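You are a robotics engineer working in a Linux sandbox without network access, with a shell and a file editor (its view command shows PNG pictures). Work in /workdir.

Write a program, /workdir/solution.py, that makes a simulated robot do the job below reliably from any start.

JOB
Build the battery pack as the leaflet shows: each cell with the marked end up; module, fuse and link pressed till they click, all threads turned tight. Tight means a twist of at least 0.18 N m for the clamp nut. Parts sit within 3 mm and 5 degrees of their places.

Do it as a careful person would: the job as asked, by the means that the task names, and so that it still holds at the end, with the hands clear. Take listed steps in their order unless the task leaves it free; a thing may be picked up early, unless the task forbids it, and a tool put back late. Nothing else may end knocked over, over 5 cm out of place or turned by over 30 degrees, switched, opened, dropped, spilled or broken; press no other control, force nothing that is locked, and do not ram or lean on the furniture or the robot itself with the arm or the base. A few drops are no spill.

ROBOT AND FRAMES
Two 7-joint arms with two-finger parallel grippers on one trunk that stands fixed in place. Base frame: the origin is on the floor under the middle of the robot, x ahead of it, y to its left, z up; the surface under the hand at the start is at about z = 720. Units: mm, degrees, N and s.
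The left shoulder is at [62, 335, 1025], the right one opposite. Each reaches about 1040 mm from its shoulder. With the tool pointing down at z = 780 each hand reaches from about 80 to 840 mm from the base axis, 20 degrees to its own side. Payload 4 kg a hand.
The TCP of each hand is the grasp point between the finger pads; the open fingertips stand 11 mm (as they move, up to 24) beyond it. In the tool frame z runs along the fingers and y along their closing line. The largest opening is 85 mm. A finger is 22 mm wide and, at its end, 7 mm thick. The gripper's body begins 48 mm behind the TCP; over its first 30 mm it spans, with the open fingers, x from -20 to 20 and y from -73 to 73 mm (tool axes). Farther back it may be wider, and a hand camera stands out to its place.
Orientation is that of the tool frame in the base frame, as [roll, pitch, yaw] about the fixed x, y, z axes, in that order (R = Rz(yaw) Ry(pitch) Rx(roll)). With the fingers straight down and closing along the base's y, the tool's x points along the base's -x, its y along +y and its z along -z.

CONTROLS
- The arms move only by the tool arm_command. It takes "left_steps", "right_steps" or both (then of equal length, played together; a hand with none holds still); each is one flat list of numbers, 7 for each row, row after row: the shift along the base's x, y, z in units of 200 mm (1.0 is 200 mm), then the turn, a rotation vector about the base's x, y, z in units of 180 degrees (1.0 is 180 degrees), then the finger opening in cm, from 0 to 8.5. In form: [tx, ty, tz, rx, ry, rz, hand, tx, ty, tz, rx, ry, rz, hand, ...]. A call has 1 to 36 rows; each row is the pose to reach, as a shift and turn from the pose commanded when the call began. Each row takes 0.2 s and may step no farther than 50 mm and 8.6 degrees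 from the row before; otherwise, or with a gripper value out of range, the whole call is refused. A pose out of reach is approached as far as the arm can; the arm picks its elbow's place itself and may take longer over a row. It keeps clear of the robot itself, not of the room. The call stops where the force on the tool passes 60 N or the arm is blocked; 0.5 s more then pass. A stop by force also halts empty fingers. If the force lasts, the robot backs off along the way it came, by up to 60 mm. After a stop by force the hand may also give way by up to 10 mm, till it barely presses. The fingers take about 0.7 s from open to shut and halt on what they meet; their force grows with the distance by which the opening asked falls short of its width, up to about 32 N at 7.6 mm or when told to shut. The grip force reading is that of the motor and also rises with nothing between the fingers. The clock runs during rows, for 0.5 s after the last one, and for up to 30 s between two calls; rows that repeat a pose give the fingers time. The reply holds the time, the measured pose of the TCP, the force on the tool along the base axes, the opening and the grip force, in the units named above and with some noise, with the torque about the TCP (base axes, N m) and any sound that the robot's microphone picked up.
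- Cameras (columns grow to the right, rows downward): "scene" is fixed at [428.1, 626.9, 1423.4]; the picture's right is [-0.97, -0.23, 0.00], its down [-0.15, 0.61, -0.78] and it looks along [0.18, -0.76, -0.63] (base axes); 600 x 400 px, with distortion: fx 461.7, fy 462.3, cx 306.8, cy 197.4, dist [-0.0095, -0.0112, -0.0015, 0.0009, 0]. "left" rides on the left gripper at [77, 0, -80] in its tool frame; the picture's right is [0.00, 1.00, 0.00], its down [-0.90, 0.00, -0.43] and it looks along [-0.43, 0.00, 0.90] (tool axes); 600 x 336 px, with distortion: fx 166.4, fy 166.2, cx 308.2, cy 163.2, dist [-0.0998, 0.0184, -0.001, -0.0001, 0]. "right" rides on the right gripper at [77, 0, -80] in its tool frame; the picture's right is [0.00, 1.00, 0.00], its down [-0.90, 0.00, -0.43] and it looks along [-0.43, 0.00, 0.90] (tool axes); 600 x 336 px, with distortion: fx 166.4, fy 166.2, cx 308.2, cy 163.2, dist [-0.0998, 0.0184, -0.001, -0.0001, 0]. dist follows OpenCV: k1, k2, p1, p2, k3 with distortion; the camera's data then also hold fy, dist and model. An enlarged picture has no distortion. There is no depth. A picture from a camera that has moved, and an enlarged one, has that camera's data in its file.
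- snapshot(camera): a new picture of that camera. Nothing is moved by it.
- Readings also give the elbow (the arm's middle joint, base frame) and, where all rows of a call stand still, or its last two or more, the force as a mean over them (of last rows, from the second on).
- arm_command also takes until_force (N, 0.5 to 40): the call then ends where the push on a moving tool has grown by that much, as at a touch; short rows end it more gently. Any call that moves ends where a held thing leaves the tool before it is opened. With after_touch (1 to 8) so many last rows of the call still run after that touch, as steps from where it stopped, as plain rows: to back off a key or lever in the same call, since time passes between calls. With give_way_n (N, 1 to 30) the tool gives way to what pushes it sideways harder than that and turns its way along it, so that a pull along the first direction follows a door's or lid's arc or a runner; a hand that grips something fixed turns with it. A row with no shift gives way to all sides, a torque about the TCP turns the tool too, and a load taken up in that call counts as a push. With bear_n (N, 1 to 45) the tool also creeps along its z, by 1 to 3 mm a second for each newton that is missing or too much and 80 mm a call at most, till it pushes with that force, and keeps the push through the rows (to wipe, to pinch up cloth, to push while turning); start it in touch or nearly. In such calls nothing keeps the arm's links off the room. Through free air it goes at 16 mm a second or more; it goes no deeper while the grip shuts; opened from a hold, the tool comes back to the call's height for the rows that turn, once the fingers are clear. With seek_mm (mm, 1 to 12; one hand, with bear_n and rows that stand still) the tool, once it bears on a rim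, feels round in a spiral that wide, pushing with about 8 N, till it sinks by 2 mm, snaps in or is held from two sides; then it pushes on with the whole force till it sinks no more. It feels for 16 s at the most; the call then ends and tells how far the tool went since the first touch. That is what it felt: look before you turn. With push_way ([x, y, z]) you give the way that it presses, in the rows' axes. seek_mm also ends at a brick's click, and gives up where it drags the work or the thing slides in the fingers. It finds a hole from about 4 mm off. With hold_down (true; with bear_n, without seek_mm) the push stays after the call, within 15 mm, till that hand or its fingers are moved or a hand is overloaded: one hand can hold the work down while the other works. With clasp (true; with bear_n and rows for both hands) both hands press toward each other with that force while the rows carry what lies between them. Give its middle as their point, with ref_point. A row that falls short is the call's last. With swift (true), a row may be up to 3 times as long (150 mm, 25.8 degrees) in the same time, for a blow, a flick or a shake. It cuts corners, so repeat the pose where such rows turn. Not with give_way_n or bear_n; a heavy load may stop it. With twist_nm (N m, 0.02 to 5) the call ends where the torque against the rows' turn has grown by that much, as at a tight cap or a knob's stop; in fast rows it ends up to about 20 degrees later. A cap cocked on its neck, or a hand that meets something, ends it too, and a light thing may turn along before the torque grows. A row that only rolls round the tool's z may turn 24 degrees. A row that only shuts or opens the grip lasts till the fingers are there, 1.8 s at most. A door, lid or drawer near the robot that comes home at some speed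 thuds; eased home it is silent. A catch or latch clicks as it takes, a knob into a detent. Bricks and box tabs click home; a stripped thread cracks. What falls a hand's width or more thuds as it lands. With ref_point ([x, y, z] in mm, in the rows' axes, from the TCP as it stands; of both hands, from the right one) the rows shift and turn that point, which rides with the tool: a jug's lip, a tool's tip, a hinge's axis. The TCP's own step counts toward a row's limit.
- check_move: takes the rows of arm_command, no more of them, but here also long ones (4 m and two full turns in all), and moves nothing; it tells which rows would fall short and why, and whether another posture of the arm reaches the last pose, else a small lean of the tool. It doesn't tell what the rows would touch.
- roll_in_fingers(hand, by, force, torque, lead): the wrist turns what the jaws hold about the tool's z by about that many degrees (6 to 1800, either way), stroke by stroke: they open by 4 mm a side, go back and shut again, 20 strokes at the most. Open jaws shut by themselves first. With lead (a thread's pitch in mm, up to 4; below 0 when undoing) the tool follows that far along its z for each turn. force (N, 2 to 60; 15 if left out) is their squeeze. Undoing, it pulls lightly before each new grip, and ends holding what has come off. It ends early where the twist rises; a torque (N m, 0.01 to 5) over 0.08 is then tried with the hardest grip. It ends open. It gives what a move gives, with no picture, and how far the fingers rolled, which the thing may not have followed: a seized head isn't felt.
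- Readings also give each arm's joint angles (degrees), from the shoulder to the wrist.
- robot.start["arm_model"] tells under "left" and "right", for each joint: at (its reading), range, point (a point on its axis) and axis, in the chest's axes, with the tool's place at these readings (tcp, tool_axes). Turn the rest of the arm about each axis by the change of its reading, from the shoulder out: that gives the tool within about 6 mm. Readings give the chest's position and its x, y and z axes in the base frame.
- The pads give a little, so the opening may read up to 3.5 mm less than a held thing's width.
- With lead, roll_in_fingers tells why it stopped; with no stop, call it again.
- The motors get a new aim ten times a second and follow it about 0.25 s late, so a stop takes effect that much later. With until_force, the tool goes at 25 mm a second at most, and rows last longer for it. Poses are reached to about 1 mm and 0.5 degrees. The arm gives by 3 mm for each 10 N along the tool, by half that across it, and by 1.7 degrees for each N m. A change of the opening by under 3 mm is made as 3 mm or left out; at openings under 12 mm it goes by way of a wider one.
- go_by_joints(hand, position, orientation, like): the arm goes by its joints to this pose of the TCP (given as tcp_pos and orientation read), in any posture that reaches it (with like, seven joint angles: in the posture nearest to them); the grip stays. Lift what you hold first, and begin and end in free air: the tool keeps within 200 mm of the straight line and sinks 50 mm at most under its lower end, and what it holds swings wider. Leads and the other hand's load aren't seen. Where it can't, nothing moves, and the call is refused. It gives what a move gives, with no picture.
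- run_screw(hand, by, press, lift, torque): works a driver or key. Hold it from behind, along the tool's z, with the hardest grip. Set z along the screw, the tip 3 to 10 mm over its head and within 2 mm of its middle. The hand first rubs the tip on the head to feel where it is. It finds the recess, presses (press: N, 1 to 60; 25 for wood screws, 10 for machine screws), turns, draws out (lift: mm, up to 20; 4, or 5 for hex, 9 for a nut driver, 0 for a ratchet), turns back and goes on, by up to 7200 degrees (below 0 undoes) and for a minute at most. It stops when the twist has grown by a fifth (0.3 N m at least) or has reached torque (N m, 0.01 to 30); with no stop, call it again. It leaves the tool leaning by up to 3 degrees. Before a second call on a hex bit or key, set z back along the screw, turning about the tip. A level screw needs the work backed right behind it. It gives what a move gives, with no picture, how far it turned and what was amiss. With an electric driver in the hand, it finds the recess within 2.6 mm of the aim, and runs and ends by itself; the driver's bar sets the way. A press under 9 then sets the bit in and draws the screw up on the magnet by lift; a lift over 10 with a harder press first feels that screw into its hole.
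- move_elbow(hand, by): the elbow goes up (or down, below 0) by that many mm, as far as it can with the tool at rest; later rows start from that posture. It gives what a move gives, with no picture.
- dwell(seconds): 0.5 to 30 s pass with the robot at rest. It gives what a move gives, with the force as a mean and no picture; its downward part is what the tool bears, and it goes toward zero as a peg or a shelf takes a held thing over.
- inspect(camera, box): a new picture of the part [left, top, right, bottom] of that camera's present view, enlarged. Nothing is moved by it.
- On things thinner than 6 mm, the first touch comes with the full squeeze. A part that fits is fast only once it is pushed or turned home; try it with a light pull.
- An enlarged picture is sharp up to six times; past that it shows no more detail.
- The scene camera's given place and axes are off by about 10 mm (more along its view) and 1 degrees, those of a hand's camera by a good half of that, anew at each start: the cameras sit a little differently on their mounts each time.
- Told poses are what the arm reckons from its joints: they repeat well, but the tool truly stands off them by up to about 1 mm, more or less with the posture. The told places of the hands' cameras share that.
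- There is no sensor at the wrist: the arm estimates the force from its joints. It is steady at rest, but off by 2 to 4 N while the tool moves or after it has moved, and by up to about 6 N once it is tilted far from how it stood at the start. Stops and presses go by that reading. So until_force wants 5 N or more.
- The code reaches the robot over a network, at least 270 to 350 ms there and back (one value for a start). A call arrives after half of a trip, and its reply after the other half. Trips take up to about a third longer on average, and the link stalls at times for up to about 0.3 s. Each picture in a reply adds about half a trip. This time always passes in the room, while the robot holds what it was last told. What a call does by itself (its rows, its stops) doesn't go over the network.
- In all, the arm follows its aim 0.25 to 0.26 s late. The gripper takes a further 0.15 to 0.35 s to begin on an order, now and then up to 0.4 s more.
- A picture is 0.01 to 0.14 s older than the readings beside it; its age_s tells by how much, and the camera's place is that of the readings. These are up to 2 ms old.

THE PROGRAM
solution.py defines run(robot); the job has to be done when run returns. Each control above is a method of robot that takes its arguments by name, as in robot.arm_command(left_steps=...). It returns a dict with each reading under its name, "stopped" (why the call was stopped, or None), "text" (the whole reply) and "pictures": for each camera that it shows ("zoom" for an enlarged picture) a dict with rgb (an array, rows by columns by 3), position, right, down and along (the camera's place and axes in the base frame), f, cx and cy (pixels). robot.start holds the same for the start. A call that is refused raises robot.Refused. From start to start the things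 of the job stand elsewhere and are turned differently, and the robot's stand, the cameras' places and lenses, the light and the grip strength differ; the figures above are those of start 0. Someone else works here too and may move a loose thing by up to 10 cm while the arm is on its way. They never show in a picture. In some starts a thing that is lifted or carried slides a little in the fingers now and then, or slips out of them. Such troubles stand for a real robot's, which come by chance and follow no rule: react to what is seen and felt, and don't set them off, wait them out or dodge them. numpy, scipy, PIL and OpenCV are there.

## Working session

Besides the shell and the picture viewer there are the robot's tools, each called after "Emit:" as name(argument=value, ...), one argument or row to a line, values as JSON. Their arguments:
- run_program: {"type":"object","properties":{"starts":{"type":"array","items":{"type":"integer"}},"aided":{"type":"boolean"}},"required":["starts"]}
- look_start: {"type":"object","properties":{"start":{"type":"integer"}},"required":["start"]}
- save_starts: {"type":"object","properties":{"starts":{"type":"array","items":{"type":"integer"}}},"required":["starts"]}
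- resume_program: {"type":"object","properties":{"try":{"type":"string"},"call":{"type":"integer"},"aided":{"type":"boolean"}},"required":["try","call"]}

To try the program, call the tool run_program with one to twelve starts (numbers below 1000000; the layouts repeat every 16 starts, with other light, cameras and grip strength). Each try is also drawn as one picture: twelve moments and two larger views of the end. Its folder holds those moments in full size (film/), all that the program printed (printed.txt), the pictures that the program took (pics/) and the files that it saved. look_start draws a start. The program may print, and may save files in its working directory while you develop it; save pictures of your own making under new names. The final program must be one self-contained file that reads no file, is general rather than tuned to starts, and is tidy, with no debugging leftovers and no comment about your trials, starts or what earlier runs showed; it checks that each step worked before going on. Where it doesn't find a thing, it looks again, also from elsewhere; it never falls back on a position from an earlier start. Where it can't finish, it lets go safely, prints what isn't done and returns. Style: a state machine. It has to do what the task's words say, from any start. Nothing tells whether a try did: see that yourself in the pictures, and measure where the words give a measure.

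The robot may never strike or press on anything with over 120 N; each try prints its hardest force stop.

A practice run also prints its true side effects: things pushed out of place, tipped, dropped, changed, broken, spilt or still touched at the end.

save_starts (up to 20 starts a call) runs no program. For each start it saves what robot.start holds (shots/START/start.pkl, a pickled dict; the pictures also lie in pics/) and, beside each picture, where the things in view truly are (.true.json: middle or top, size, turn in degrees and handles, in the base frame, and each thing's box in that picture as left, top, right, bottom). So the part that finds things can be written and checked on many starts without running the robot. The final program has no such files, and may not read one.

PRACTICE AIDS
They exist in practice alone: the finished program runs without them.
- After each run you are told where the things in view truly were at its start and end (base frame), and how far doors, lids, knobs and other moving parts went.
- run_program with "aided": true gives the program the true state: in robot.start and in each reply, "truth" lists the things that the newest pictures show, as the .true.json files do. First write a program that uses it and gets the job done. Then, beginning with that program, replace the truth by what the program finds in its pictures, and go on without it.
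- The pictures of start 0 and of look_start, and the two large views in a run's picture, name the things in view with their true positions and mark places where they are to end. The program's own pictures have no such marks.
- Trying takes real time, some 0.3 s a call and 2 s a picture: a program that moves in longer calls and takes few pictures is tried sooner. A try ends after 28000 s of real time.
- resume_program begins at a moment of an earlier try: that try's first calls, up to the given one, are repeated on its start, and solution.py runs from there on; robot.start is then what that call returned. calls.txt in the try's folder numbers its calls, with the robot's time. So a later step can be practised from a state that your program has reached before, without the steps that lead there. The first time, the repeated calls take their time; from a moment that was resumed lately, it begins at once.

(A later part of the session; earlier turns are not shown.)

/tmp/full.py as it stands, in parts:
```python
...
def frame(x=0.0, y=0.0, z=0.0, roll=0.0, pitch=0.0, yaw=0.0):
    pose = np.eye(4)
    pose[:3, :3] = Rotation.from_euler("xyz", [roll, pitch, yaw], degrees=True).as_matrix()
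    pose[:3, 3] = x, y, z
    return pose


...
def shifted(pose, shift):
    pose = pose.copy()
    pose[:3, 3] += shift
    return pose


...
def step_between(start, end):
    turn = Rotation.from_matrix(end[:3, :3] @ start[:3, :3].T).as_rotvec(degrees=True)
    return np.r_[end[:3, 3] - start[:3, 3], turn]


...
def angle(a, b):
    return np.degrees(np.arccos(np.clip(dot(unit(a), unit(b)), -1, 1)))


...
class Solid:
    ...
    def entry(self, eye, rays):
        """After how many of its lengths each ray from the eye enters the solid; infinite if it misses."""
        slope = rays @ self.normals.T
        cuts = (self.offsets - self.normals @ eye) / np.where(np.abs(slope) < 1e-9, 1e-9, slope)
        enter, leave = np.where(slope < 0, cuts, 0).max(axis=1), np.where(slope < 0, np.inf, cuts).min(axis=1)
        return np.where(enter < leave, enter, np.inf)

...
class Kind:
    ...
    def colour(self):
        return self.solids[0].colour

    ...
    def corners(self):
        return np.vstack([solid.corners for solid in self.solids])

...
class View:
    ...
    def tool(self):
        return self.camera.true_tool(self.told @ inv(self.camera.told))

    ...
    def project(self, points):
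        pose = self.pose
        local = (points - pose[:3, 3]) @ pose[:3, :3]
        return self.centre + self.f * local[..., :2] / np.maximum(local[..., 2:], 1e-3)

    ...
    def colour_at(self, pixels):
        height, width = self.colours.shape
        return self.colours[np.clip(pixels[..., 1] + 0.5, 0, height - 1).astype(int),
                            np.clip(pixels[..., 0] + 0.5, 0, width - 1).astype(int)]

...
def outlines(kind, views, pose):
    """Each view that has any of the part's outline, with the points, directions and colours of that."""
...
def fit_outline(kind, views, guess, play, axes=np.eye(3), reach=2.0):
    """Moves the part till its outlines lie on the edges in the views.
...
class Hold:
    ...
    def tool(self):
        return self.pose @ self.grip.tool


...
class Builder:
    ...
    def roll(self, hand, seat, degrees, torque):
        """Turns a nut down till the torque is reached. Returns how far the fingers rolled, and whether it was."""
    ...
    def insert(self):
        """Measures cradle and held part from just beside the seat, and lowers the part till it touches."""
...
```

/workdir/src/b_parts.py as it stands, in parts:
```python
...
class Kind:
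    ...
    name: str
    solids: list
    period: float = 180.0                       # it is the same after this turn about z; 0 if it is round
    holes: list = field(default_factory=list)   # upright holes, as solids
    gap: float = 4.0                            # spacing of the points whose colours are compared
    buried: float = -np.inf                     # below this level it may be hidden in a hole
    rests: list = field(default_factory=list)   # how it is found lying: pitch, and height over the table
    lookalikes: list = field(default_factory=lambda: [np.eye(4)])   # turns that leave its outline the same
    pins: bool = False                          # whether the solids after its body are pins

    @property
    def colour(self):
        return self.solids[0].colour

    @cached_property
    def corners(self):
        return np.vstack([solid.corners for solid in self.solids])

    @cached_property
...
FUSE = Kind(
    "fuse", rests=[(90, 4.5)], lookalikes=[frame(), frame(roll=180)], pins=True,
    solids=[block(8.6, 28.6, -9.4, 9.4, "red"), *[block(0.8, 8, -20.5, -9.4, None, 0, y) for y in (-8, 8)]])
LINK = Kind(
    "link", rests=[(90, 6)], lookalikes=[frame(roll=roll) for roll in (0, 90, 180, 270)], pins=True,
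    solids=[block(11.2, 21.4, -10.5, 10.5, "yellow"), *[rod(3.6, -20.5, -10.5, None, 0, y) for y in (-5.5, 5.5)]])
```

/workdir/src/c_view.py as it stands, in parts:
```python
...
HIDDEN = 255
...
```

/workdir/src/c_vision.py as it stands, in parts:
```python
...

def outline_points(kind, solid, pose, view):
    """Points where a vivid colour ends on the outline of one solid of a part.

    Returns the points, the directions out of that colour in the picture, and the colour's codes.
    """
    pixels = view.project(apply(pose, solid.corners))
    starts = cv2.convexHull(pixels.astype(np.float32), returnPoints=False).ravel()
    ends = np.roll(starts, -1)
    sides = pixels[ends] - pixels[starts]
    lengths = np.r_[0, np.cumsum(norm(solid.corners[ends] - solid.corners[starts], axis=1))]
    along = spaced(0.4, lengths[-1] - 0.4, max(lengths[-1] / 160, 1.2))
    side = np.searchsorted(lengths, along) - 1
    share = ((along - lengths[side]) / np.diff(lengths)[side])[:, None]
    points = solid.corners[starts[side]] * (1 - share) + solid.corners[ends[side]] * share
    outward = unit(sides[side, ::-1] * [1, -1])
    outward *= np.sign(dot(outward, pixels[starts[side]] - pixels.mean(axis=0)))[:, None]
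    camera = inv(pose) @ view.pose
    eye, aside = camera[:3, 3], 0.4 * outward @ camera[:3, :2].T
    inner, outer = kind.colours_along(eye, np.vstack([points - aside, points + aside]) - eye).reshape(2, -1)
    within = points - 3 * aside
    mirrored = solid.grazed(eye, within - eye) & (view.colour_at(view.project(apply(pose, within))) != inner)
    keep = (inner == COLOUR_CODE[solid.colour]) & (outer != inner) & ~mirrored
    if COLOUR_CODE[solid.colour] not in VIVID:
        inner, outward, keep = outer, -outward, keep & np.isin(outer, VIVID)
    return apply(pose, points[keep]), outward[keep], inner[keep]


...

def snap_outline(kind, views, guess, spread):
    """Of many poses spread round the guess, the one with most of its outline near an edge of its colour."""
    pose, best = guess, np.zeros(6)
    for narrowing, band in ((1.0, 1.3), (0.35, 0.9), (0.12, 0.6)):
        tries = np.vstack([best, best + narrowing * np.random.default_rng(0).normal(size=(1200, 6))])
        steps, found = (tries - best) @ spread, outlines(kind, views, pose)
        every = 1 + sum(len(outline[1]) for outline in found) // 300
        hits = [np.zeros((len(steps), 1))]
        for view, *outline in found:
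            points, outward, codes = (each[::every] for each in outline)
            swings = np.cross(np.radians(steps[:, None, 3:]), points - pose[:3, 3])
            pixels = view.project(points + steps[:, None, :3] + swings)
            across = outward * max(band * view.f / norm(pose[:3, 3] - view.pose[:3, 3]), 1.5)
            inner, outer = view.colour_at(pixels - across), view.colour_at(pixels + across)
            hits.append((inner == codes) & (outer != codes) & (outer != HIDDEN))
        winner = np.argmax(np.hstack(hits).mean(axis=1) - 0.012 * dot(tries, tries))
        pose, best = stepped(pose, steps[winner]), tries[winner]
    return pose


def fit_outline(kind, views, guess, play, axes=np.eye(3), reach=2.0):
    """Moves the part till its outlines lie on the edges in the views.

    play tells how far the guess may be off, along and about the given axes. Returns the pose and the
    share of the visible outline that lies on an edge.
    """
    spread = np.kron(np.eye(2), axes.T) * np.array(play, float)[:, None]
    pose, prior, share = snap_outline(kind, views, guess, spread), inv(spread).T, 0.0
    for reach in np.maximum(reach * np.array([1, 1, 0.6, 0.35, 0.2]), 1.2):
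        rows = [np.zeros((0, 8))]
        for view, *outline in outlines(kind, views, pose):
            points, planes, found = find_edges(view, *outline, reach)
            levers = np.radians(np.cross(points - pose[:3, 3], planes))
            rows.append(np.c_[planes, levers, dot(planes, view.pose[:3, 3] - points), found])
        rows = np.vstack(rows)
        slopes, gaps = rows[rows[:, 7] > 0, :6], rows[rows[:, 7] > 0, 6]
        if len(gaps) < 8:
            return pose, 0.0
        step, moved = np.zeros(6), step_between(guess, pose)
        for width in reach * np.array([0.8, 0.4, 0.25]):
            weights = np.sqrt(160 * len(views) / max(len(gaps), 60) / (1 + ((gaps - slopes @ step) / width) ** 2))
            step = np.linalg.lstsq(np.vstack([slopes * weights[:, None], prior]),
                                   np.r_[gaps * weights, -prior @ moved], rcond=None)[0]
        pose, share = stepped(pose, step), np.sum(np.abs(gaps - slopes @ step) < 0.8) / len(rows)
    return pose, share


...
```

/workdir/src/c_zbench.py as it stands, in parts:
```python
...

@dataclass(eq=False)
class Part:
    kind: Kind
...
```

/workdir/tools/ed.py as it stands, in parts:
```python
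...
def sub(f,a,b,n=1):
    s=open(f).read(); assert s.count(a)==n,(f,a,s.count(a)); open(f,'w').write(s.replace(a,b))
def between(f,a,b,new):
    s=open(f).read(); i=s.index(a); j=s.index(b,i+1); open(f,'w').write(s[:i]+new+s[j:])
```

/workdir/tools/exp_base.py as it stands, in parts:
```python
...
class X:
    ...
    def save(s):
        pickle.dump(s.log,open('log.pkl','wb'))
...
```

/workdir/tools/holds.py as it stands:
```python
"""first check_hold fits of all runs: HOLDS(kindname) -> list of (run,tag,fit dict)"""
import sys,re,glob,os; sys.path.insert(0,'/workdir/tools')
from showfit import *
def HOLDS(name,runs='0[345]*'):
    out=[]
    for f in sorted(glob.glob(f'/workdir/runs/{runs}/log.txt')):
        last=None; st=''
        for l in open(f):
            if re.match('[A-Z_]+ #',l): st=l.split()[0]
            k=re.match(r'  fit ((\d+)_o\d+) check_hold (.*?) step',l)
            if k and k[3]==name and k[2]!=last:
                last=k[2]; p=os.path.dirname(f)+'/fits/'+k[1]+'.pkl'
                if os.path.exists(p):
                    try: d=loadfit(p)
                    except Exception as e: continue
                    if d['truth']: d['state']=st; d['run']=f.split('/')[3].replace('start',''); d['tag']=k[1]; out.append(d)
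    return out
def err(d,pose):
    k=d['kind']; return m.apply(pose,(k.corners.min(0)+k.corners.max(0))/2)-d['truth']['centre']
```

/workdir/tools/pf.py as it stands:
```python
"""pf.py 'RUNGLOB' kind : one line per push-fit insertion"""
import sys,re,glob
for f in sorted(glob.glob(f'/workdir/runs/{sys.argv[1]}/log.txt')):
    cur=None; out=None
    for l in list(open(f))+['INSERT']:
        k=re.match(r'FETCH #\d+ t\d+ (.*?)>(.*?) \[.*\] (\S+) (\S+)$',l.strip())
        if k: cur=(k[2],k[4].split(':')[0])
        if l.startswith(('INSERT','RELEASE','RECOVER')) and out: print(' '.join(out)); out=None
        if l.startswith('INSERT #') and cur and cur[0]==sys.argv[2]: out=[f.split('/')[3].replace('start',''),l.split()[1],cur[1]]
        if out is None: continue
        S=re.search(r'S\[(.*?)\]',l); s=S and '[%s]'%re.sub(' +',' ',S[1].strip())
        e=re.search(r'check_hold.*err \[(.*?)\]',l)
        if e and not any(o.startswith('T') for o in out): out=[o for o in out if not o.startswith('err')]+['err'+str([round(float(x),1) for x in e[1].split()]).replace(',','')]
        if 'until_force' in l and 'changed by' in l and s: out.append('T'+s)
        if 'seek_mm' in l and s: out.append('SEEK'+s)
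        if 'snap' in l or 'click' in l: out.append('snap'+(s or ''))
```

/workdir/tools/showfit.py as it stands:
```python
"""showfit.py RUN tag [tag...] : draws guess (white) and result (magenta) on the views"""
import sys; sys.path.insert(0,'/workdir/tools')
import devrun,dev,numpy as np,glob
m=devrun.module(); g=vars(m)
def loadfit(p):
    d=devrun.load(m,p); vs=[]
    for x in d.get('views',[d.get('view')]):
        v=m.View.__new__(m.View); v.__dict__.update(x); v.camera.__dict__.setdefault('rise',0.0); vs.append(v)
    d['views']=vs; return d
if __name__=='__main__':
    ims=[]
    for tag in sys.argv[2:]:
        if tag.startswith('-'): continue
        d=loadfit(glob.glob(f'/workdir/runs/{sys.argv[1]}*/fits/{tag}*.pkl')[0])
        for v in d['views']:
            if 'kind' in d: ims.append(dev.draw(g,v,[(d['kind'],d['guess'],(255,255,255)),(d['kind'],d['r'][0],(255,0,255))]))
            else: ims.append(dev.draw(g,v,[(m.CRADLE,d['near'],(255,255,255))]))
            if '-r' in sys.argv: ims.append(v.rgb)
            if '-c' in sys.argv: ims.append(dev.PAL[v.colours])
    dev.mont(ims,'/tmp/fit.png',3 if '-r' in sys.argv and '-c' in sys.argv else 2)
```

```bash
cd /workdir && sed -n 58,400p src/f_world.py; sed -n '/def choose/,/def examine/p' src/g_build.py | tail -16
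```

```text
    def lying_on(self, part):
        """The loose parts that would be lifted with this one."""
        def over(other):
            points = apply(inv(part.pose), other.points)
            return sum(np.sum(solid.depth(points - drop * part.pose[2, :3]) > 1.5) for drop in range(4, 30, 4)
                       for solid in part.kind.solids[:2])

        return [other for other in self.loose
                if other is not part and other.pose[2, 3] > part.pose[2, 3] - 3 and over(other) > 3]

    def prying(self, strip, clamp):
        """How to free a strip that lies nearly square on the clamp, where its studs can be caught; or None.

        Squeezed edge to edge at their narrow end, the two open like scissors; squeezed at the wide end after that,
        they lever the last stud out. Returns the holds that squeeze and that keep the strip from springing off,
        and how far that end has to give.
        """
        (slope, across), (cosine, along), (_, rise) = (inv(clamp.pose) @ strip.pose)[:3, [1, 3]]
        slope /= cosine
        if not (5 < abs(across) < 20 and abs(along) < 30 and abs(slope) < 0.14 and 0 < rise < 7):
            return None
        opened = abs(slope) > 0.056
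        end = np.sign(slope * across) * (1 if opened else -1)
        y = end * (CLAMP.size[1] / 2 + min(end * along, 0) + (-10 if opened else 3))
        offset = across + slope * (y - along)
        spot = clamp.pose @ frame(offset / 2, y, 0, yaw=90 - 90 * end - np.degrees(slope) / 2)
        middle = max(strip.pose @ STRIP.spins, key=lambda pose: pose[:3, 1] @ spot[:3, 1])
        squeezer, holder = self.hands[::1 if spot[1, 1] > 0 else -1]
        planner = Planner(self.hands, STRIP, self.obstacles(strip, clamp))
        squeeze = planner.hold(squeezer, grips(26.5 + abs(offset), (0, 0, 3), 11, [-90], [15])[0],
                               frame(*spot[:2, 3], TABLE, yaw=heading(spot))[None], 2 * PICK_STROKE)
        hold = planner.hold(holder, grips(20, (0, 0, 2), 10, [90], [15])[0], middle[None], PICK_STROKE)
        return squeeze and hold and (squeeze, hold, 4.5 if opened else 2.5)

    def spin_for(self, move, held):
        """The pose in its seat to which the part is brought most easily as it sits in the fingers, or None."""
        hold = replace(move.place, grip=replace(move.place.grip, tool=inv(held)))
        planner = Planner(self.hands, move.part.kind, self.obstacles(move.part))
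        holds = planner.places(self.cradle.pose @ move.within, hold.hand.side, [hold])
        return inv(self.cradle.pose) @ holds[0].pose if holds else None

    def move_aside(self, part, keep_free=NO_POINTS, picks=None):
        """A move that takes a part to a free spot, clear of the given points; or None."""
        planner = Planner(self.hands, part.kind, self.obstacles(part))
        picks = picks or planner.holds(part.pose, PICK_STROKE)
        spots = Planner(self.hands, part.kind, np.vstack([planner.obstacles, keep_free]))
        stages = (spots.free_poses(self.bench, *rest) for rest in part.kind.stages(part.pose))
        moves = (planner.staged(part, picks, poses) for poses in stages)
        return next(filter(None, moves), None)

    def next_move(self, seat):
        """The move that fills the seat or, if there is none, one that leads to it."""
        goal, kind = self.pose_of(seat), seat.kind
        parts = [part for part in self.lying_on(Part(kind, goal)) or self.loose if part.kind is kind]
        places = Planner(self.hands, kind, self.obstacles(*parts[:len(parts) == 1])).places(goal, seat.side)
        if not parts or not places:
            return self.clearing_move(Part(kind, goal))
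        free = [part for part in parts if not self.lying_on(part)]
        planners = {part: Planner(self.hands, kind, self.obstacles(part)) for part in free}
        picks = {part: planners[part].holds(part.pose, PICK_STROKE) for part in free}
        free = sorted((part for part in free if picks[part]), key=lambda part: picks[part][0].cost)
        move = cheapest(Planner.direct(part, picks[part], places) for part in free)
        if kind is CELL and not move and all(part.pose[:3, 2] @ goal[:3, 2] < 0.5 for part in free):
            move = cheapest(planners[part].handed_over(part, picks[part], places) for part in free)
        if move:
            move.seat, move.within = seat, inv(self.cradle.pose) @ move.place.pose
        if not move or move.cost > 6 and not move.meeting:
            for part in [part for part in free if part.pose[:3, 2] @ goal[:3, 2] > -0.5][:1]:
                stages = planners[part].free_poses(self.bench, *kind.stages(goal)[0])
                move = cheapest([move, planners[part].staged(part, picks[part], stages, places)])
        moves = itertools.chain((self.move_aside(part, part.points) for part in free),
                                map(self.clearing_move, parts), map(self.drag_move, parts))
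        return move or next(filter(None, moves), None)

    def post_strain(self, cradle):
        """How hard it is for upright hands to reach both posts of a cradle at this pose."""
        return max(hand.strain(cradle @ shifted(self.nut_of(hand).pose, UP * 14) @ NUT.spins @ GRIPS[NUT][0].tool).min()
                   for hand in self.hands)

    def posts_too_far(self):
        return self.post_strain(self.cradle.pose) > 1

    def cradle_move(self):
        """A move that brings both posts under an upright hand, or clears its way; None if they are."""
        def gap(points, pose):
            return box_distance(np.array([[(-43, -120, -PLATE), (47, 120, 200)]]), apply(inv(pose), points))

        if not self.posts_too_far():
            return None
        now, strain = self.cradle.pose, self.post_strain
        options, least = [], min(8, gap(self.bench.wood, now) - 0.5)
        for shift in grid(spaced(-110, 0, 10), spaced(-60, 60, 10), [0]):
            way = [shifted(now, shift * share) for share in (0.3, 0.6, 1)]
            if strain(way[-1]) < strain(now) - 0.3 and min(gap(self.bench.wood, pose) for pose in way) > least:
                blockers = [part for part in self.loose if min(gap(part.points, pose) for pose in way) < 8
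                            or gap(part.points, way[-1]) < min(32, gap(part.points, now))]
                options.append((2 * strain(way[-1]) + norm(shift) / 50 + 0.7 * len(blockers), way, blockers))
        fixed = set()
        for _, way, blockers in sorted(options, key=lambda option: option[0]):
            if fixed.intersection(blockers):
                continue
            if blockers:
                move = self.move_aside(blockers[0], np.vstack([apply(pose, CRADLE.points) for pose in way]))
                fixed.add(blockers[0])
            else:
                around = np.vstack([self.obstacles(self.cradle), apply(now, CRADLE.solids[-3].corners)])
                planner = Planner(self.hands, CRADLE, around)
                move = planner.direct(self.cradle, planner.holds(now, PICK_STROKE),
                                      Planner(self.hands, CRADLE, self.bench.wood).holds(way[-1], PICK_STROKE))
            if move:
                return move
        return None

    def fingertip_hold(self, hands, spot):
        """How one of these hands can set its shut fingertips on this point."""
        obstacles = self.obstacles()
        holds = Planner(hands, SPOT, obstacles[obstacles[:, 2] > spot[2] + 2]).holds(frame(*spot), 0)
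        if not holds:
            raise Setback("no way was found to press there")
        return holds[0]

    def clearing_move(self, part):
        """A move that takes away what lies on or next to this part, or None."""
        tree = cKDTree(part.points[:, :2])
        gaps = {other: tree.query(other.points[:, :2])[0].min() for other in self.loose if other is not part}
        others = self.lying_on(part) or sorted((other for other in gaps if gaps[other] < 35), key=gaps.get)
        moves = (self.move_aside(other, np.vstack([part.points, other.points])) for other in others)
        return next(filter(None, moves), None)

    def drag_move(self, part):
        """A move that draws a part, under the shut fingertips, toward more room and easier reach; or None."""
        obstacles, top = self.obstacles(part), part.top
        tree = cKDTree(obstacles[obstacles[:, 2] > part.points[:, 2].min() + 2, :2])

        def merit(shift):
            first, last = (tree.query((part.points + share * shift)[:, :2])[0].min() for share in (0.3, 1))
            return 3 * min(first, 4) + min(last, 30) - 0.3 * norm((top + shift)[:2] - self.bench.pose[:2, 3] + (40, 0))

        shift = max((frame(yaw=yaw)[:3, 0] * 35 for yaw in range(0, 360, 15)), key=merit)
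        planner = Planner(self.hands, SPOT, obstacles[obstacles[:, 2] > top[2] - 2])
        move = planner.direct(part, planner.holds(frame(*top), 0), planner.holds(frame(*top + shift), 0))
        return move and replace(move, dragged=True)
        unseen = [part for part in world.loose if part not in self.examined and not part.plain_to_see]
        self.subject = next((part for part in unseen if part.kind is seat.kind), None)
        if not self.subject and seat.kind is NUT and world.posts_too_far():
            self.subject = next(iter(unseen), None)
        if not self.subject:
            self.move, self.retries = seat.kind is NUT and world.cradle_move() or world.next_move(seat), 0
            if not self.move:
                raise Setback(f"no way was found to bring the {seat.name} to its seat")
            self.subject = next((part for part in unseen if part is self.move.part), None)
        if self.subject:
            return self.examine
        if self.move.part.kind is STRIP and self.pries < MOST_PRIES:
            return self.pry
        return self.draw_cradle if self.move.part is world.cradle else self.drag if self.move.dragged else self.fetch

    def examine(self):
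```

```bash
cd /workdir && cat > /tmp/sil.py <<'E'
import sys; sys.path.insert(0,'/workdir/tools')
from holds import *
import cv2
from numpy.linalg import norm,inv
apply,unit,dot,spaced,grid,stepped=m.apply,m.unit,m.dot,m.spaced,m.grid,m.stepped
def hull_points(corners,pose,view,gap):
    pixels = view.project(apply(pose, corners))
    starts = cv2.convexHull(pixels.astype(np.float32), returnPoints=False).ravel()
    ends = np.roll(starts, -1)
    sides = pixels[ends] - pixels[starts]
    lengths = np.r_[0, np.cumsum(norm(sides, axis=1))]
    along = spaced(0.4, lengths[-1] - 0.4, gap)
    side = np.searchsorted(lengths, along) - 1
    share = ((along - lengths[side]) / np.diff(lengths)[side])[:, None]
    points = corners[starts[side]] * (1 - share) + corners[ends[side]] * share
    outward = unit(sides[side, ::-1] * [1, -1])
    outward *= np.sign(dot(outward, pixels[starts[side]] - pixels.mean(axis=0)))[:, None]
    return points,outward
BALL=unit(grid(*[[-1,-0.4,0,0.4,1]]*3)+1e-9)
def rounded(size,r): return (grid(*[[-1,1]]*3)[:,None]*(np.array(size)/2-r)+r*BALL).reshape(-1,3)
SHAPE={'fuse':[(9,29,19),0.8],'link':[(12,22,21),1.5]}
def sil(kind,view,pose,shape=None):
    eye=apply(inv(pose),view.pose[:3,3]); found=[hull_points(rounded(*(shape or SHAPE[kind.name])),pose,view,3)]
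    for pin in kind.solids[1:]:
        p,o=hull_points(pin.corners,pose,view,3); keep=np.isinf(kind.solids[0].entry(eye,p-eye)); found.append((p[keep],o[keep]))
    p,o=map(np.vstack,zip(*found)); return apply(pose,p),o
def contrast(image,pixels,outward,across):
    a,b=(cv2.remap(image,(pixels+s*across*outward).astype(np.float32),None,cv2.INTER_LINEAR) for s in(-1,1))
    c=norm(a-b,axis=-1); return c/(c+C0*across)
C0=0.15
def fit_sil(kind,view,guess,play,axes,shape=None,prior=0.004):
    spread = np.kron(np.eye(2), axes.T) * np.array(play, float)[:, None]
    pose,best=guess,np.zeros(6); logs=np.log(view.rgb.astype(np.float32)+12)
    for narrowing,band in ((1,3.0),(0.4,1.8),(0.15,1),(0.05,1)):
        image=cv2.GaussianBlur(logs,(0,0),0.7*band)
        tries=np.vstack([best,best+narrowing*np.random.default_rng(0).normal(size=(1500,6))]); steps=(tries-best)@spread
        points,outward=sil(kind,view,pose,shape)
        pixels=view.project(points+steps[:,None,:3]+np.cross(np.radians(steps[:,None,3:]),points-pose[:3,3]))
        s=contrast(image,pixels,outward,band).mean(axis=1)
        w=np.argmax(s-prior*dot(tries,tries)); pose,best=stepped(pose,steps[w]),tries[w]
    return pose,s[w]
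def along(d,pose):
    v=d['views'][0]; s=unit(pose[:3,3]-v.pose[:3,3]); e=err(d,pose); c=np.cross(s,v.tool[:3,1]); return np.array([e@s,e@c])
if __name__=='__main__':
  for n in ['fuse','link']:
    H=[d for d in HOLDS(n,'05*')+HOLDS(n,'048*') if d['state']!='PRESS']; R=[]
    for d in H:
        v=d['views'][0]; p,s=fit_sil(d['kind'],v,d['guess'],[3,0.2,3,0.1,1,0.1],v.tool[:3,:3])
        view=m.angle(p[:3,3]-v.pose[:3,3],-p[:3,2])
        R.append([view,s,*along(d,d['guess']),*along(d,d['r'][0]),*along(d,p),m.angle(p[:3,2],d['guess'][:3,2])])
    R=np.array(R)
    for lo,hi in((0,35),(35,70),(70,180)):
        q=R[(R[:,0]>=lo)&(R[:,0]<hi)]
        if len(q): print(n,lo,len(q),'score',np.percentile(q[:,1],[0,10,50]).round(2),'guess',q[:,2:4].mean(0).round(1),q[:,2:4].std(0).round(1),'tight',q[:,4:6].mean(0).round(1),q[:,4:6].std(0).round(1),'new',q[:,6:8].mean(0).round(1),q[:,6:8].std(0).round(1),'turn',np.percentile(q[:,8],[50,100]).round(1))
E
time python3 /tmp/sil.py
```

```text
fuse 0 24 score [0.65 0.72 0.74] guess [0.3 0.5] [2.7 1.9] tight [0.3 0.2] [2.7 1.5] new [1.6 0. ] [2.2 1.7] turn [0.2 3. ]
fuse 35 13 score [0.6  0.68 0.71] guess [-0.2  0.4] [0.9 1.3] tight [-0.2  0.1] [1.  0.5] new [ 3.5 -0.1] [0.7 0.4] turn [1.7 2.4]
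fuse 70 18 score [0.65 0.66 0.71] guess [ 0.1 -0.1] [1.8 1.5] tight [0.1 0. ] [1.8 1.3] new [3.8 0. ] [1.1 0.5] turn [0.7 1.7]
link 0 16 score [0.74 0.76 0.79] guess [1.8 0.5] [1.3 1.3] tight [1.8 0. ] [1.3 1. ] new [1.7 0.1] [0.8 0.8] turn [0.3 1.9]
link 35 8 score [0.63 0.64 0.66] guess [0.2 0.6] [0.4 0.7] tight [0.4 0.3] [0.4 0.3] new [ 3.8 -0.2] [0.8 0.3] turn [0.5 1.1]
link 70 24 score [0.61 0.64 0.66] guess [-0.2 -0.5] [1.  1.7] tight [-0.2 -0.3] [0.9 0.9] new [ 4.4 -0.1] [1.6 0.8] turn [0.4 1.4]
real	0m13.580s
user	0m13.041s
sys	0m1.850s
```

```bash
cd /workdir && cat > /tmp/s4.py <<'E'
import sys; sys.path.insert(0,'/tmp')
from sil import *
ims=[]
for run,tag in [('054_start551','620_o44'),('054_start548','793_o46'),('054_start546','865_o58'),('054_start544','659_o35'),('054_start548','662_o43'),('054_start559','567_o36')]:
    d=loadfit(f'/workdir/runs/{run}/fits/{tag}.pkl'); v=d['views'][0]
    p,s=fit_sil(d['kind'],v,d['guess'],[3,0.2,3,0.1,1,0.1],v.tool[:3,:3]); print(run,tag,along(d,d['r'][0]).round(1),along(d,p).round(1),v.opening)
    c=v.project(p[:3,3]).astype(int); x0,y0=max(c[0]-150,0),int(np.clip(c[1]-125,0,336-230))
    im=cv2.resize((255*(v.rgb[y0:y0+230,x0:x0+300]/255)**0.6).astype(np.uint8),None,fx=2,fy=2,interpolation=cv2.INTER_CUBIC)
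    for pose,col in((d['r'][0],(255,255,255)),(p,(255,0,255))):
        for q in (v.project(sil(d['kind'],v,pose)[0])[::2]-(x0,y0)+0.25)*2: cv2.circle(im,tuple(int(round(t)) for t in q),1,col,-1)
    ims.append(im)
from PIL import Image
Image.fromarray(np.vstack([np.hstack(ims[i:i+2]) for i in(0,2,4)])).save('/tmp/fit.png')
E
python3 /tmp/s4.py
```

```text
054_start551 620_o44 [3.  0.3] [1.9 0.3] 22.1
054_start548 793_o46 [0.2 0.5] [ 4.2 -0.2] 22.1
054_start546 865_o58 [ 0.9 -0.7] [ 6.7 -1.4] 22.0
054_start544 659_o35 [ 1.9 -2.8] [ 0.9 -1.9] 28.8
054_start548 662_o43 [0.5 0.4] [3.2 0.3] 28.8
054_start559 567_o36 [0.1 0.8] [3.5 0.7] 28.9
```

View /tmp/fit.png

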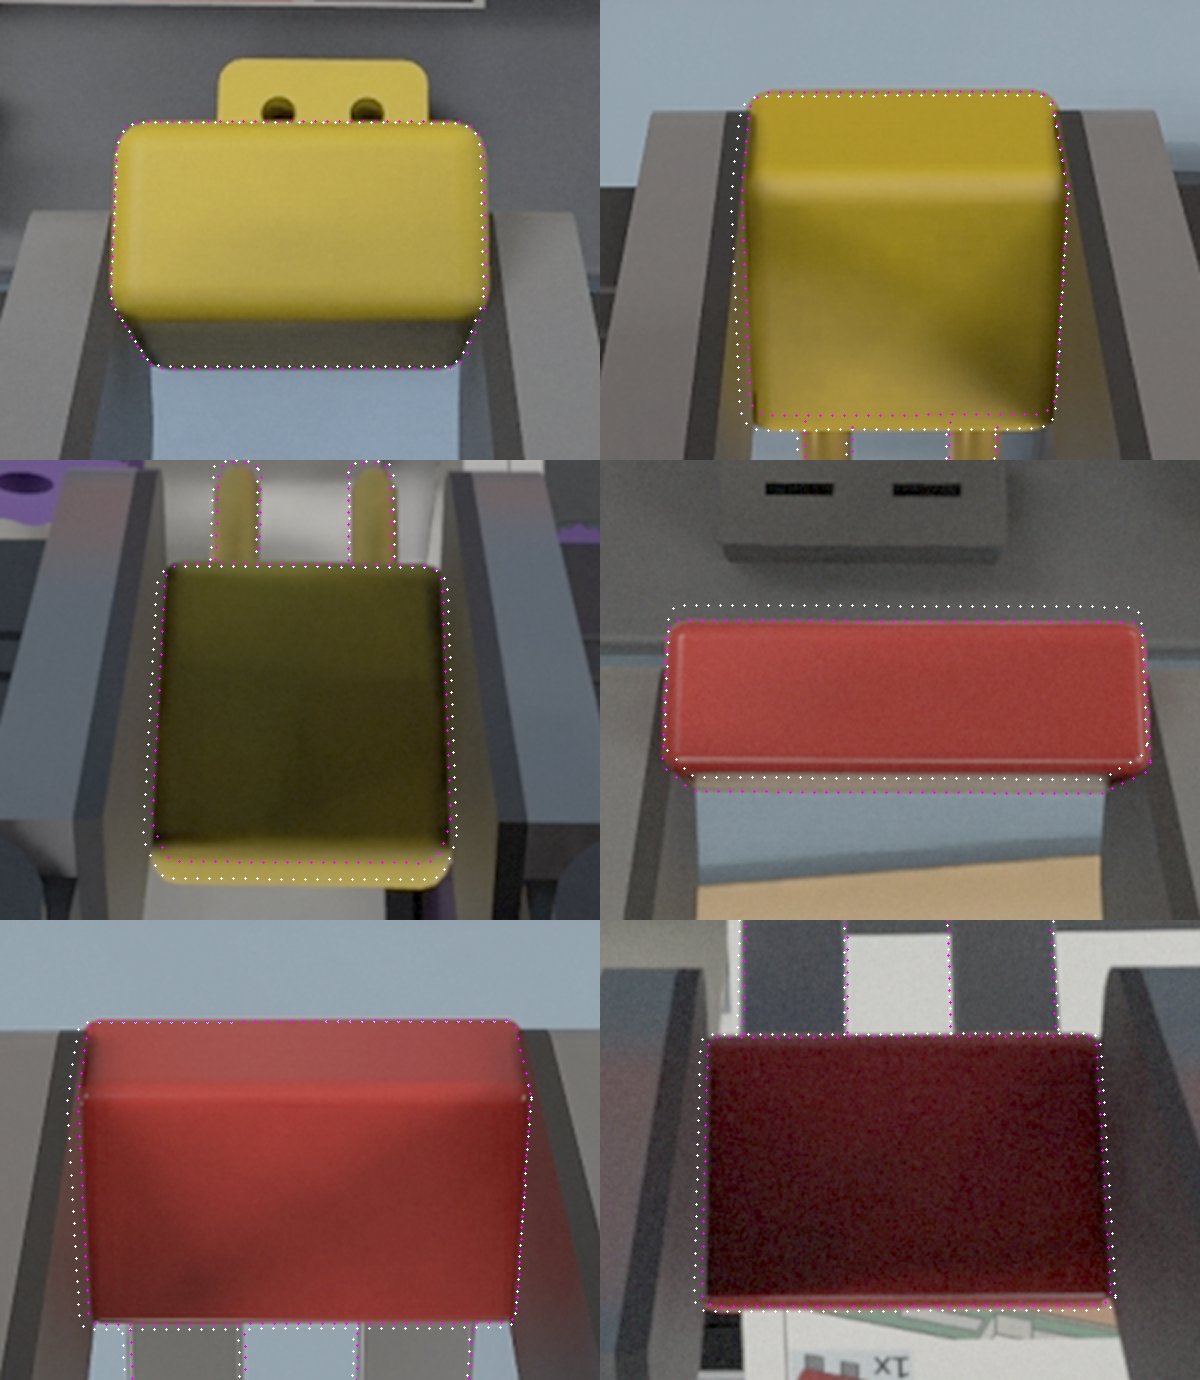

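```bash
cd /workdir && cat > /tmp/s5.py <<'E'
import re,glob,numpy as np,collections
S=collections.defaultdict(list)
for f in sorted(glob.glob('/workdir/runs/0[45]*/log.txt')):
    seq=collections.OrderedDict(); st=''
    for l in open(f):
        if re.match('[A-Z_]+ #',l): st=l.split()[0]
        k=re.match(r'  fit (\d+)_o\d+ check_hold (.*?) step \[(.*?)\] \[(.*?)\] err \[(.*?)\] tilt (.*)/(.*)',l)
        if k: seq.setdefault((k[1],k[2],st),[]).append((np.array(k[3].split(),float),float(k[4]),np.array(k[5].split(),float),float(k[6]),float(k[7])))
    for (c,n,st),q in seq.items():
        best,least=None,-1
        for x in q:
            if best is None or x[1]>max(least,0.45): best,least=x,x[1]+0.15
        if (best is not q[0] or q[0][1]<0.4) and st=='INSERT' and n not in('cell',): S[n].append('%s#%s %.2f e%.1f>%.2f e%.1f s%.1f t%.0f/%.0f'%(f.split('/')[3].replace('start',''),c,q[0][1],np.linalg.norm(q[0][2]),best[1],np.linalg.norm(best[2]),np.linalg.norm(best[0][:3]),best[3],best[4]))
for n,v in S.items():
    if n not in('link',): print(n); print('   '+'\n   '.join(v[-14:]))
E
python3 /tmp/s5.py; cat > /tmp/s6.py <<'E'
import sys; sys.path.insert(0,'/tmp')
from sil import *
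for n,shapes in [('fuse',[[(8.6,28.6,18.8),0.8],[(8.6,28.6,18.8),0.01]]),('link',[[(11.2,21.4,21),1.5],[(11.6,21.6,21),1.5],[(11.2,21.4,21),0.01]])]:
    H=[d for d in HOLDS(n,'0[345]*') if m.angle(d['guess'][:3,3]-d['views'][0].pose[:3,3],-d['guess'][:3,2])<35]
    for sh in shapes:
        R=[]
        for d in H:
            v=d['views'][0]; p,s=fit_sil(d['kind'],v,d['guess'],[3,0.2,3,0.1,1,0.1],v.tool[:3,:3],sh); R.append([s,*along(d,p),m.angle(p[:3,2],d['guess'][:3,2]),*along(d,d['r'][0])])
        R=np.array(R); print(n,sh,len(R),'score',np.percentile(R[:,0],[0,10,50]).round(2),'med',np.median(R[:,1:3],0).round(1),'sd',R[:,1:3].std(0).round(1),'turn',R[:,3].max().round(1),'old',R[:,4:].std(0).round(1),[(d['run'],d['tag'],d['state'][:3],r[:3].round(1).tolist()) for d,r in zip(H,R) if np.abs(r[1:3]).max()>2.8])
E
python3 /tmp/s6.py | cut -c1-600
```

```text
nut
   041_438#479 0.36 e5.3>0.60 e4.5 s3.0 t0/1
   042_460#452 0.66 e2.8>0.85 e2.0 s2.4 t0/1
   042_461#560 0.57 e2.7>0.77 e2.6 s2.4 t0/0
   042_462#387 0.79 e1.5>0.98 e1.1 s2.1 t0/0
   048_464#540 0.38 e2.3>0.54 e2.0 s2.4 t0/0
   048_465#467 0.25 e3.3>0.47 e3.2 s2.6 t0/0
   048_472#458 0.41 e4.3>0.69 e2.1 s3.5 t0/0
   048_478#519 0.70 e3.5>0.86 e2.1 s2.6 t0/0
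contact strip
   041_439#347 0.39 e4.1>0.39 e4.1 s1.8 t0/3
   042_451#431 0.74 e3.9>0.91 e1.2 s4.6 t0/1
   042_462#350 0.54 e4.1>0.72 e1.9 s4.2 t0/3
   051_480#346 0.57 e1.4>0.86 e0.9 s2.7 t12/11
   051_482#375 0.17 e2.2>0.17 e2.2 s0.1 t0/2
   054_553#430 0.07 e8.4>0.07 e8.4 s1.4 t0/3
   054_553#446 0.15 e9.3>0.71 e6.1 s9.8 t0/3
   054_556#343 0.54 e3.8>0.76 e1.0 s3.7 t0/4
clamp
   041_447#356 0.06 e5.3>0.55 e7.0 s4.0 t0/3
   048_464#406 0.48 e4.0>0.74 e1.7 s3.4 t4/4
fuse
   042_453#585 0.73 e0.9>0.90 e3.0 s3.8 t0/1
   048_464#663 0.35 e3.0>0.85 e3.8 s3.7 t0/0
   051_488#653 0.46 e2.0>0.88 e4.5 s6.2 t0/1
   054_544#659 0.48 e3.5>0.94 e9.4 s7.2 t1/0
   054_544#879 0.50 e3.1>0.92 e9.4 s7.7 t1/1
   054_544#1091 0.64 e2.3>0.90 e7.8 s7.4 t1/0
   054_556#572 0.00 e4.7>0.91 e4.3 s6.9 t0/1
fuse [(8.6, 28.6, 18.8), 0.8] 51 score [0.65 0.73 0.76] med [-1.1  0.3] sd [2.2 1.6] turn 2.4 old [2.8 1.6] [('038_406', '766_o34', 'PRE', [0.7, 0.4, -3.0]), ('038_407', '751_o42', 'INS', [0.8, -0.3, -2.9]), ('051_491', '793_o37', 'SET', [0.7, 7.4, 5.3]), ('054_544', '659_o35', 'INS', [0.8, 4.8, -2.7]), ('054_544', '670_o37', 'PRE', [0.8, 4.3, -2.6]), ('054_544', '879_o44', 'INS', [0.8, 4.1, -2.7]), ('054_544', '890_o46', 'PRE', [0.8, 4.1, -1.7]), ('054_544', '1091_o53', 'INS', [0.8, 4.1, -2.2]), ('054_544', '1102_o55', 'PRE', [0.8, 4.2, -2.3]), ('054_549', '678_o45', 'INS', [0.7, -0.5, -4.4])
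fuse [(8.6, 28.6, 18.8), 0.01] 51 score [0.64 0.71 0.74] med [0.6 0.3] sd [1.8 1.6] turn 2.4 old [2.8 1.6] [('038_406', '766_o34', 'PRE', [0.7, 2.5, -2.9]), ('038_407', '751_o42', 'INS', [0.8, 0.8, -2.8]), ('051_491', '793_o37', 'SET', [0.6, 7.6, 5.3]), ('054_544', '659_o35', 'INS', [0.8, 5.9, -2.7]), ('054_544', '879_o44', 'INS', [0.8, 5.0, -2.6]), ('054_544', '890_o46', 'PRE', [0.8, 4.9, -1.8]), ('054_544', '1091_o53', 'INS', [0.8, 4.8, -2.2]), ('054_549', '678_o45', 'INS', [0.7, -0.3, -3.9])]
link [(11.2, 21.4, 21), 1.5] 23 score [0.77 0.78 0.8 ] med [-2.2  0.5] sd [0.6 0.8] turn 1.7 old [1.3 1. ] [('054_546', '759_o56', 'PRE', [0.8, -2.9, -1.1]), ('054_555', '728_o37', 'INS', [0.8, -2.8, -0.4])]
link [(11.6, 21.6, 21), 1.5] 23 score [0.75 0.77 0.8 ] med [-0.9  0.4] sd [0.8 0.8] turn 1.5 old [1.3 1. ] []
link [(11.2, 21.4, 21), 0.01] 23 score [0.69 0.71 0.73] med [0.4 0.4] sd [0.8 0.8] turn 1.2 old [1.3 1. ] []
```

```bash
cd /workdir && cp -r src bak/src_ctx16a && python3 tools/pf.py '0[45][4-9]_*' fuse | grep SEEK | cut -c1-130; cat tools/ed.py | head -20; PYTHONPATH=tools python3 - <<'E'
from ed import *
sub(B,'''@dataclass(eq=False)
class Kind:''','''def rounded_box(size, radius):
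    """Points whose hull is a box with rounded edges."""
    ball = unit(grid(*[[-1, -0.4, 1e-6, 0.4, 1]] * 3))
    return (grid(*[[-1, 1]] * 3)[:, None] * (np.array(size) / 2 - radius) + radius * ball).reshape(-1, 3)


@dataclass(eq=False)
class Kind:''')
sub(B,'''    pins: bool = False                          # whether the solids after its body are pins
''','''    pins: bool = False                          # whether the solids after its body are pins
    rounded: np.ndarray = None                  # the finer shape of a body with pins
''')
sub(B,'''lookalikes=[frame(), frame(roll=180)], pins=True,
''','''lookalikes=[frame(), frame(roll=180)], pins=True,
    rounded=rounded_box((9, 28.7, 19), 0.8),
''')
sub(B,'''for roll in (0, 90, 180, 270)], pins=True,
''','''for roll in (0, 90, 180, 270)], pins=True,
    rounded=rounded_box((12, 21.7, 21), 1.5),
''')
between(V,'def outline_points(','    camera = inv(pose) @ view.pose','''def hull_points(corners, pose, view):
    """Points along the outline of a convex body, in its frame, and the directions out of it in the picture."""
    pixels = view.project(apply(pose, corners))
    starts = cv2.convexHull(pixels.astype(np.float32), returnPoints=False).ravel()
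    ends = np.roll(starts, -1)
    sides = pixels[ends] - pixels[starts]
    lengths = np.r_[0, np.cumsum(norm(corners[ends] - corners[starts], axis=1))]
    along = spaced(0.4, lengths[-1] - 0.4, max(lengths[-1] / 160, 1.2))
    side = np.searchsorted(lengths, along) - 1
    share = ((along - lengths[side]) / np.diff(lengths)[side])[:, None]
    outward = unit(sides[side, ::-1] * [1, -1])
    outward *= np.sign(dot(outward, pixels[starts[side]] - pixels.mean(axis=0)))[:, None]
    return corners[starts[side]] * (1 - share) + corners[ends[side]] * share, outward


def outline_points(kind, solid, pose, view):
    """Points where a vivid colour ends on the outline of one solid of a part.

    Returns the points, the directions out of that colour in the picture, and the colour's codes.
    """
    points, outward = hull_points(solid.corners, pose, view)
''')
E
sed -n '/^def outline_points/,/^def outlines/p' src/c_vision.py | head -14
```

```text
048_464 #659 l-55/-3 err[3.2 -2.0 0.5] T[0.5 -0.8 10.4] SEEK[1.6 0.1 3.6]
048_469 #772 l-55/-3 err[0.7 1.4 0.5] T[0.7 -0.4 12.4] SEEK[4.1 1.6 1.6]
048_471 #562 r+45/174 err[0.0 -0.1 0.3] T[0.5 0.2 12.6] SEEK[-0.4 1.6 6.3] snap[0.2 -0.5 0.7]
048_479 #682 r-45/-8 err[-0.3 -1.0 -0.2] T[0.4 0.5 12.4] SEEK[-1.6 -0.9 6.7] snap[0.6 -0.8 0.7]
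054_546 #676 r+45/179 err[-0.6 -0.1 0.7] T[0.4 0.8 12.9] SEEK[1.2 0. 6.8] snap[-0. 0.3 1.2]
054_549 #674 l+45/178 err[0.7 -1.4 -3.2] T[0.5 -0.5 11.6] SEEK[1.5 2.5 5.5]
054_551 #551 r+45/176 err[0.0 0.2 -0.7] T[0.1 0.8 12.4] SEEK[0.7 -1.2 6.3]
054_555 #662 l+45/177 err[1.4 -1.5 -1.8] T[-0.1 -0.7 9.] SEEK[-0.4 2.8 2.9]
054_556 #568 r-45/0 err[4.2 0.5 -0.8] T[0.6 -0.2 11.4] SEEK[-4.5 0.1 -0.4]
E='/workdir/src/e_plan.py'; G='/workdir/src/g_build.py'; D='/workdir/src/d_hand.py'; V='/workdir/src/c_vision.py'; C='/workdir/src/c_view.py'
A='/workdir/src/a_base.py'; B='/workdir/src/b_parts.py'; Z='/workdir/src/c_zbench.py'; W='/workdir/src/f_world.py'
def sub(f,a,b,n=1):
    s=open(f).read(); assert s.count(a)==n,(f,a,s.count(a)); open(f,'w').write(s.replace(a,b))
def between(f,a,b,new):
    s=open(f).read(); i=s.index(a); j=s.index(b,i+1); open(f,'w').write(s[:i]+new+s[j:])
def outline_points(kind, solid, pose, view):
    """Points where a vivid colour ends on the outline of one solid of a part.

    Returns the points, the directions out of that colour in the picture, and the colour's codes.
    """
    points, outward = hull_points(solid.corners, pose, view)
    camera = inv(pose) @ view.pose
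    eye, aside = camera[:3, 3], 0.4 * outward @ camera[:3, :2].T
    inner, outer = kind.colours_along(eye, np.vstack([points - aside, points + aside]) - eye).reshape(2, -1)
    within = points - 3 * aside
    mirrored = solid.grazed(eye, within - eye) & (view.colour_at(view.project(apply(pose, within))) != inner)
    keep = (inner == COLOUR_CODE[solid.colour]) & (outer != inner) & ~mirrored
    if COLOUR_CODE[solid.colour] not in VIVID:
        inner, outward, keep = outer, -outward, keep & np.isin(outer, VIVID)
```

```bash
cd /workdir && PYTHONPATH=tools python3 - <<'E'
from ed import *
between(V,'def snap_outline(','def fit_outline(','''def close_in(guess, spread, rounds, merits, prior):
    """The best of many poses spread round the guess, ever more narrowly.

    merits rates the steps from a pose, given the fineness of the round; prior is the price of straying.
    """
    pose, best = guess, np.zeros(6)
    for narrowing, band in rounds:
        tries = np.vstack([best, best + narrowing * np.random.default_rng(0).normal(size=(1200, 6))])
        steps = (tries - best) @ spread
        winner = np.argmax(merits(pose, steps, band) - prior * dot(tries, tries))
        pose, best = stepped(pose, steps[winner]), tries[winner]
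    return pose


def carried(points, pose, steps):
    """Where the points of a part at this pose get to with each of these small steps."""
    return points + steps[:, None, :3] + np.cross(np.radians(steps[:, None, 3:]), points - pose[:3, 3])


def play_along(axes, play):
    return np.kron(np.eye(2), axes.T) * np.array(play, float)[:, None]


def snap_outline(kind, views, guess, spread):
    """The pose near the guess with most of its outline near an edge of its colour."""
    def merits(pose, steps, band):
        found, hits = outlines(kind, views, pose), [np.zeros((len(steps), 1))]
        every = 1 + sum(len(outline[1]) for outline in found) // 300
        for view, *outline in found:
            points, outward, codes = (each[::every] for each in outline)
            pixels = view.project(carried(points, pose, steps))
            across = outward * max(band * view.f / norm(pose[:3, 3] - view.pose[:3, 3]), 1.5)
            inner, outer = view.colour_at(pixels - across), view.colour_at(pixels + across)
            hits.append((inner == codes) & (outer != codes) & (outer != HIDDEN))
        return np.hstack(hits).mean(axis=1)

    return close_in(guess, spread, ((1, 1.3), (0.35, 0.9), (0.12, 0.6)), merits, 0.012)


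def fit_end_on(kind, view, guess):
    """Fits a held part that is seen from its top, where its width tells its distance.

    Its flanks mirror what is near them, so any sharp change of colour counts as an edge. Returns the
    pose and how sharp its outline is: 0 to 1.
    """
    def merits(pose, steps, band):
        points, outward = hull_points(kind.rounded, pose, view)
        pixels = view.project(carried(apply(pose, points), pose, steps))
        shades = cv2.GaussianBlur(np.log(view.rgb + np.float32(12)), (0, 0), 0.7 * band)
        inner, outer = (cv2.remap(shades, np.float32(pixels + way * band * outward), None, cv2.INTER_LINEAR)
                        for way in (-1, 1))
        contrast = norm(outer - inner, axis=-1)
        return (contrast / (contrast + 0.15 * band)).mean(axis=1)

    spread = play_along(view.tool[:3, :3], [3, 0.2, 3, 0.1, 1.5, 0.1])
    pose = close_in(guess, spread, ((1, 3), (0.4, 1.8), (0.15, 1), (0.05, 1)), merits, 0.004)
    return pose, merits(pose, np.zeros((1, 6)), 1)[0]


''')
sub(V,'''    spread = np.kron(np.eye(2), axes.T) * np.array(play, float)[:, None]
    pose, prior''','''    spread = play_along(axes, play)
    pose, prior''')
E
cat > /tmp/s6.py <<'E'
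import sys; sys.path.insert(0,'/workdir/tools')
from holds import *
from numpy.linalg import norm
def along(d,pose):
    v=d['views'][0]; s=m.unit(pose[:3,3]-v.pose[:3,3]); e=err(d,pose); c=np.cross(s,v.tool[:3,1]); return np.array([e@s,e@c])
rng=np.random.default_rng(1)
for n in['fuse','link']:
    H=[d for d in HOLDS(n,'0[345]*') if m.angle(d['guess'][:3,3]-d['views'][0].pose[:3,3],-d['guess'][:3,2])<35]
    R=[];Q=[]
    for d in H:
        v=d['views'][0]; p,s=m.fit_end_on(d['kind'],v,d['guess']); R.append([s,*along(d,p),m.angle(p[:3,2],d['guess'][:3,2]),*along(d,d['r'][0])])
        for k in range(3):
            a=rng.uniform(0,6.3); off=v.tool[:3,:3]@(np.array([np.cos(a),0,np.sin(a)])*[3,6,9][k]); p2,s2=m.fit_end_on(d['kind'],v,m.shifted(p,off)); st=m.step_between(p,p2); Q.append([k,s2,norm(st[:2]),abs(st[2])])
    R=np.array(R);Q=np.array(Q); print(n,len(R),'score',np.percentile(R[:,0],[0,10,50]).round(2),'med',np.median(R[:,1:3],0).round(1),'sd',R[:,1:3].std(0).round(1),'turn',np.percentile(R[:,3],[50,90,100]).round(1),'old',R[:,4:].std(0).round(1),[(d['run'],d['tag'],r[:3].round(1).tolist()) for d,r in zip(H,R) if np.abs(r[1])>2.6])
    for k in range(3):
        q=Q[Q[:,0]==k]; bad=(q[:,2]>1.2)|(q[:,3]>2.5); print('  off',[3,6,9][k],'bad',bad.sum(),'their scores',np.sort(q[bad,1]).round(2))
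E
python3 /tmp/s6.py | cut -c1-500
```

```text
fuse 51 score [0.63 0.7  0.73] med [0.5 0.1] sd [1.7 1.4] turn [0.3 2.4 3.8] old [2.8 1.6] [('038_406', '766_o34', [0.7, 4.6, -3.1]), ('054_544', '659_o35', [0.8, 5.6, -2.7]), ('054_544', '670_o37', [0.7, 5.3, -2.7]), ('054_544', '879_o44', [0.8, 4.8, -2.7]), ('054_544', '890_o46', [0.7, 5.1, -1.8]), ('054_544', '1091_o53', [0.8, 4.4, -2.2]), ('054_544', '1102_o55', [0.7, 4.8, -2.3])]
  off 3 bad 2 their scores [0.73 0.78]
  off 6 bad 1 their scores [0.76]
  off 9 bad 21 their scores [0.48 0.48 0.57 0.59 0.61 0.62 0.63 0.64 0.65 0.65 0.67 0.67 0.69 0.69 0.69 0.72 0.75 0.75 0.77 0.78 0.79]
link 23 score [0.7  0.71 0.76] med [1.3 0.3] sd [0.7 0.8] turn [0.4 1.5 1.9] old [1.3 1. ] [('054_546', '766_o57', [0.8, 3.5, -1.2]), ('054_557', '634_o45', [0.7, 2.6, 0.6])]
  off 3 bad 0 their scores []
  off 6 bad 1 their scores [0.68]
  off 9 bad 5 their scores [0.48 0.49 0.57 0.66 0.67]
```

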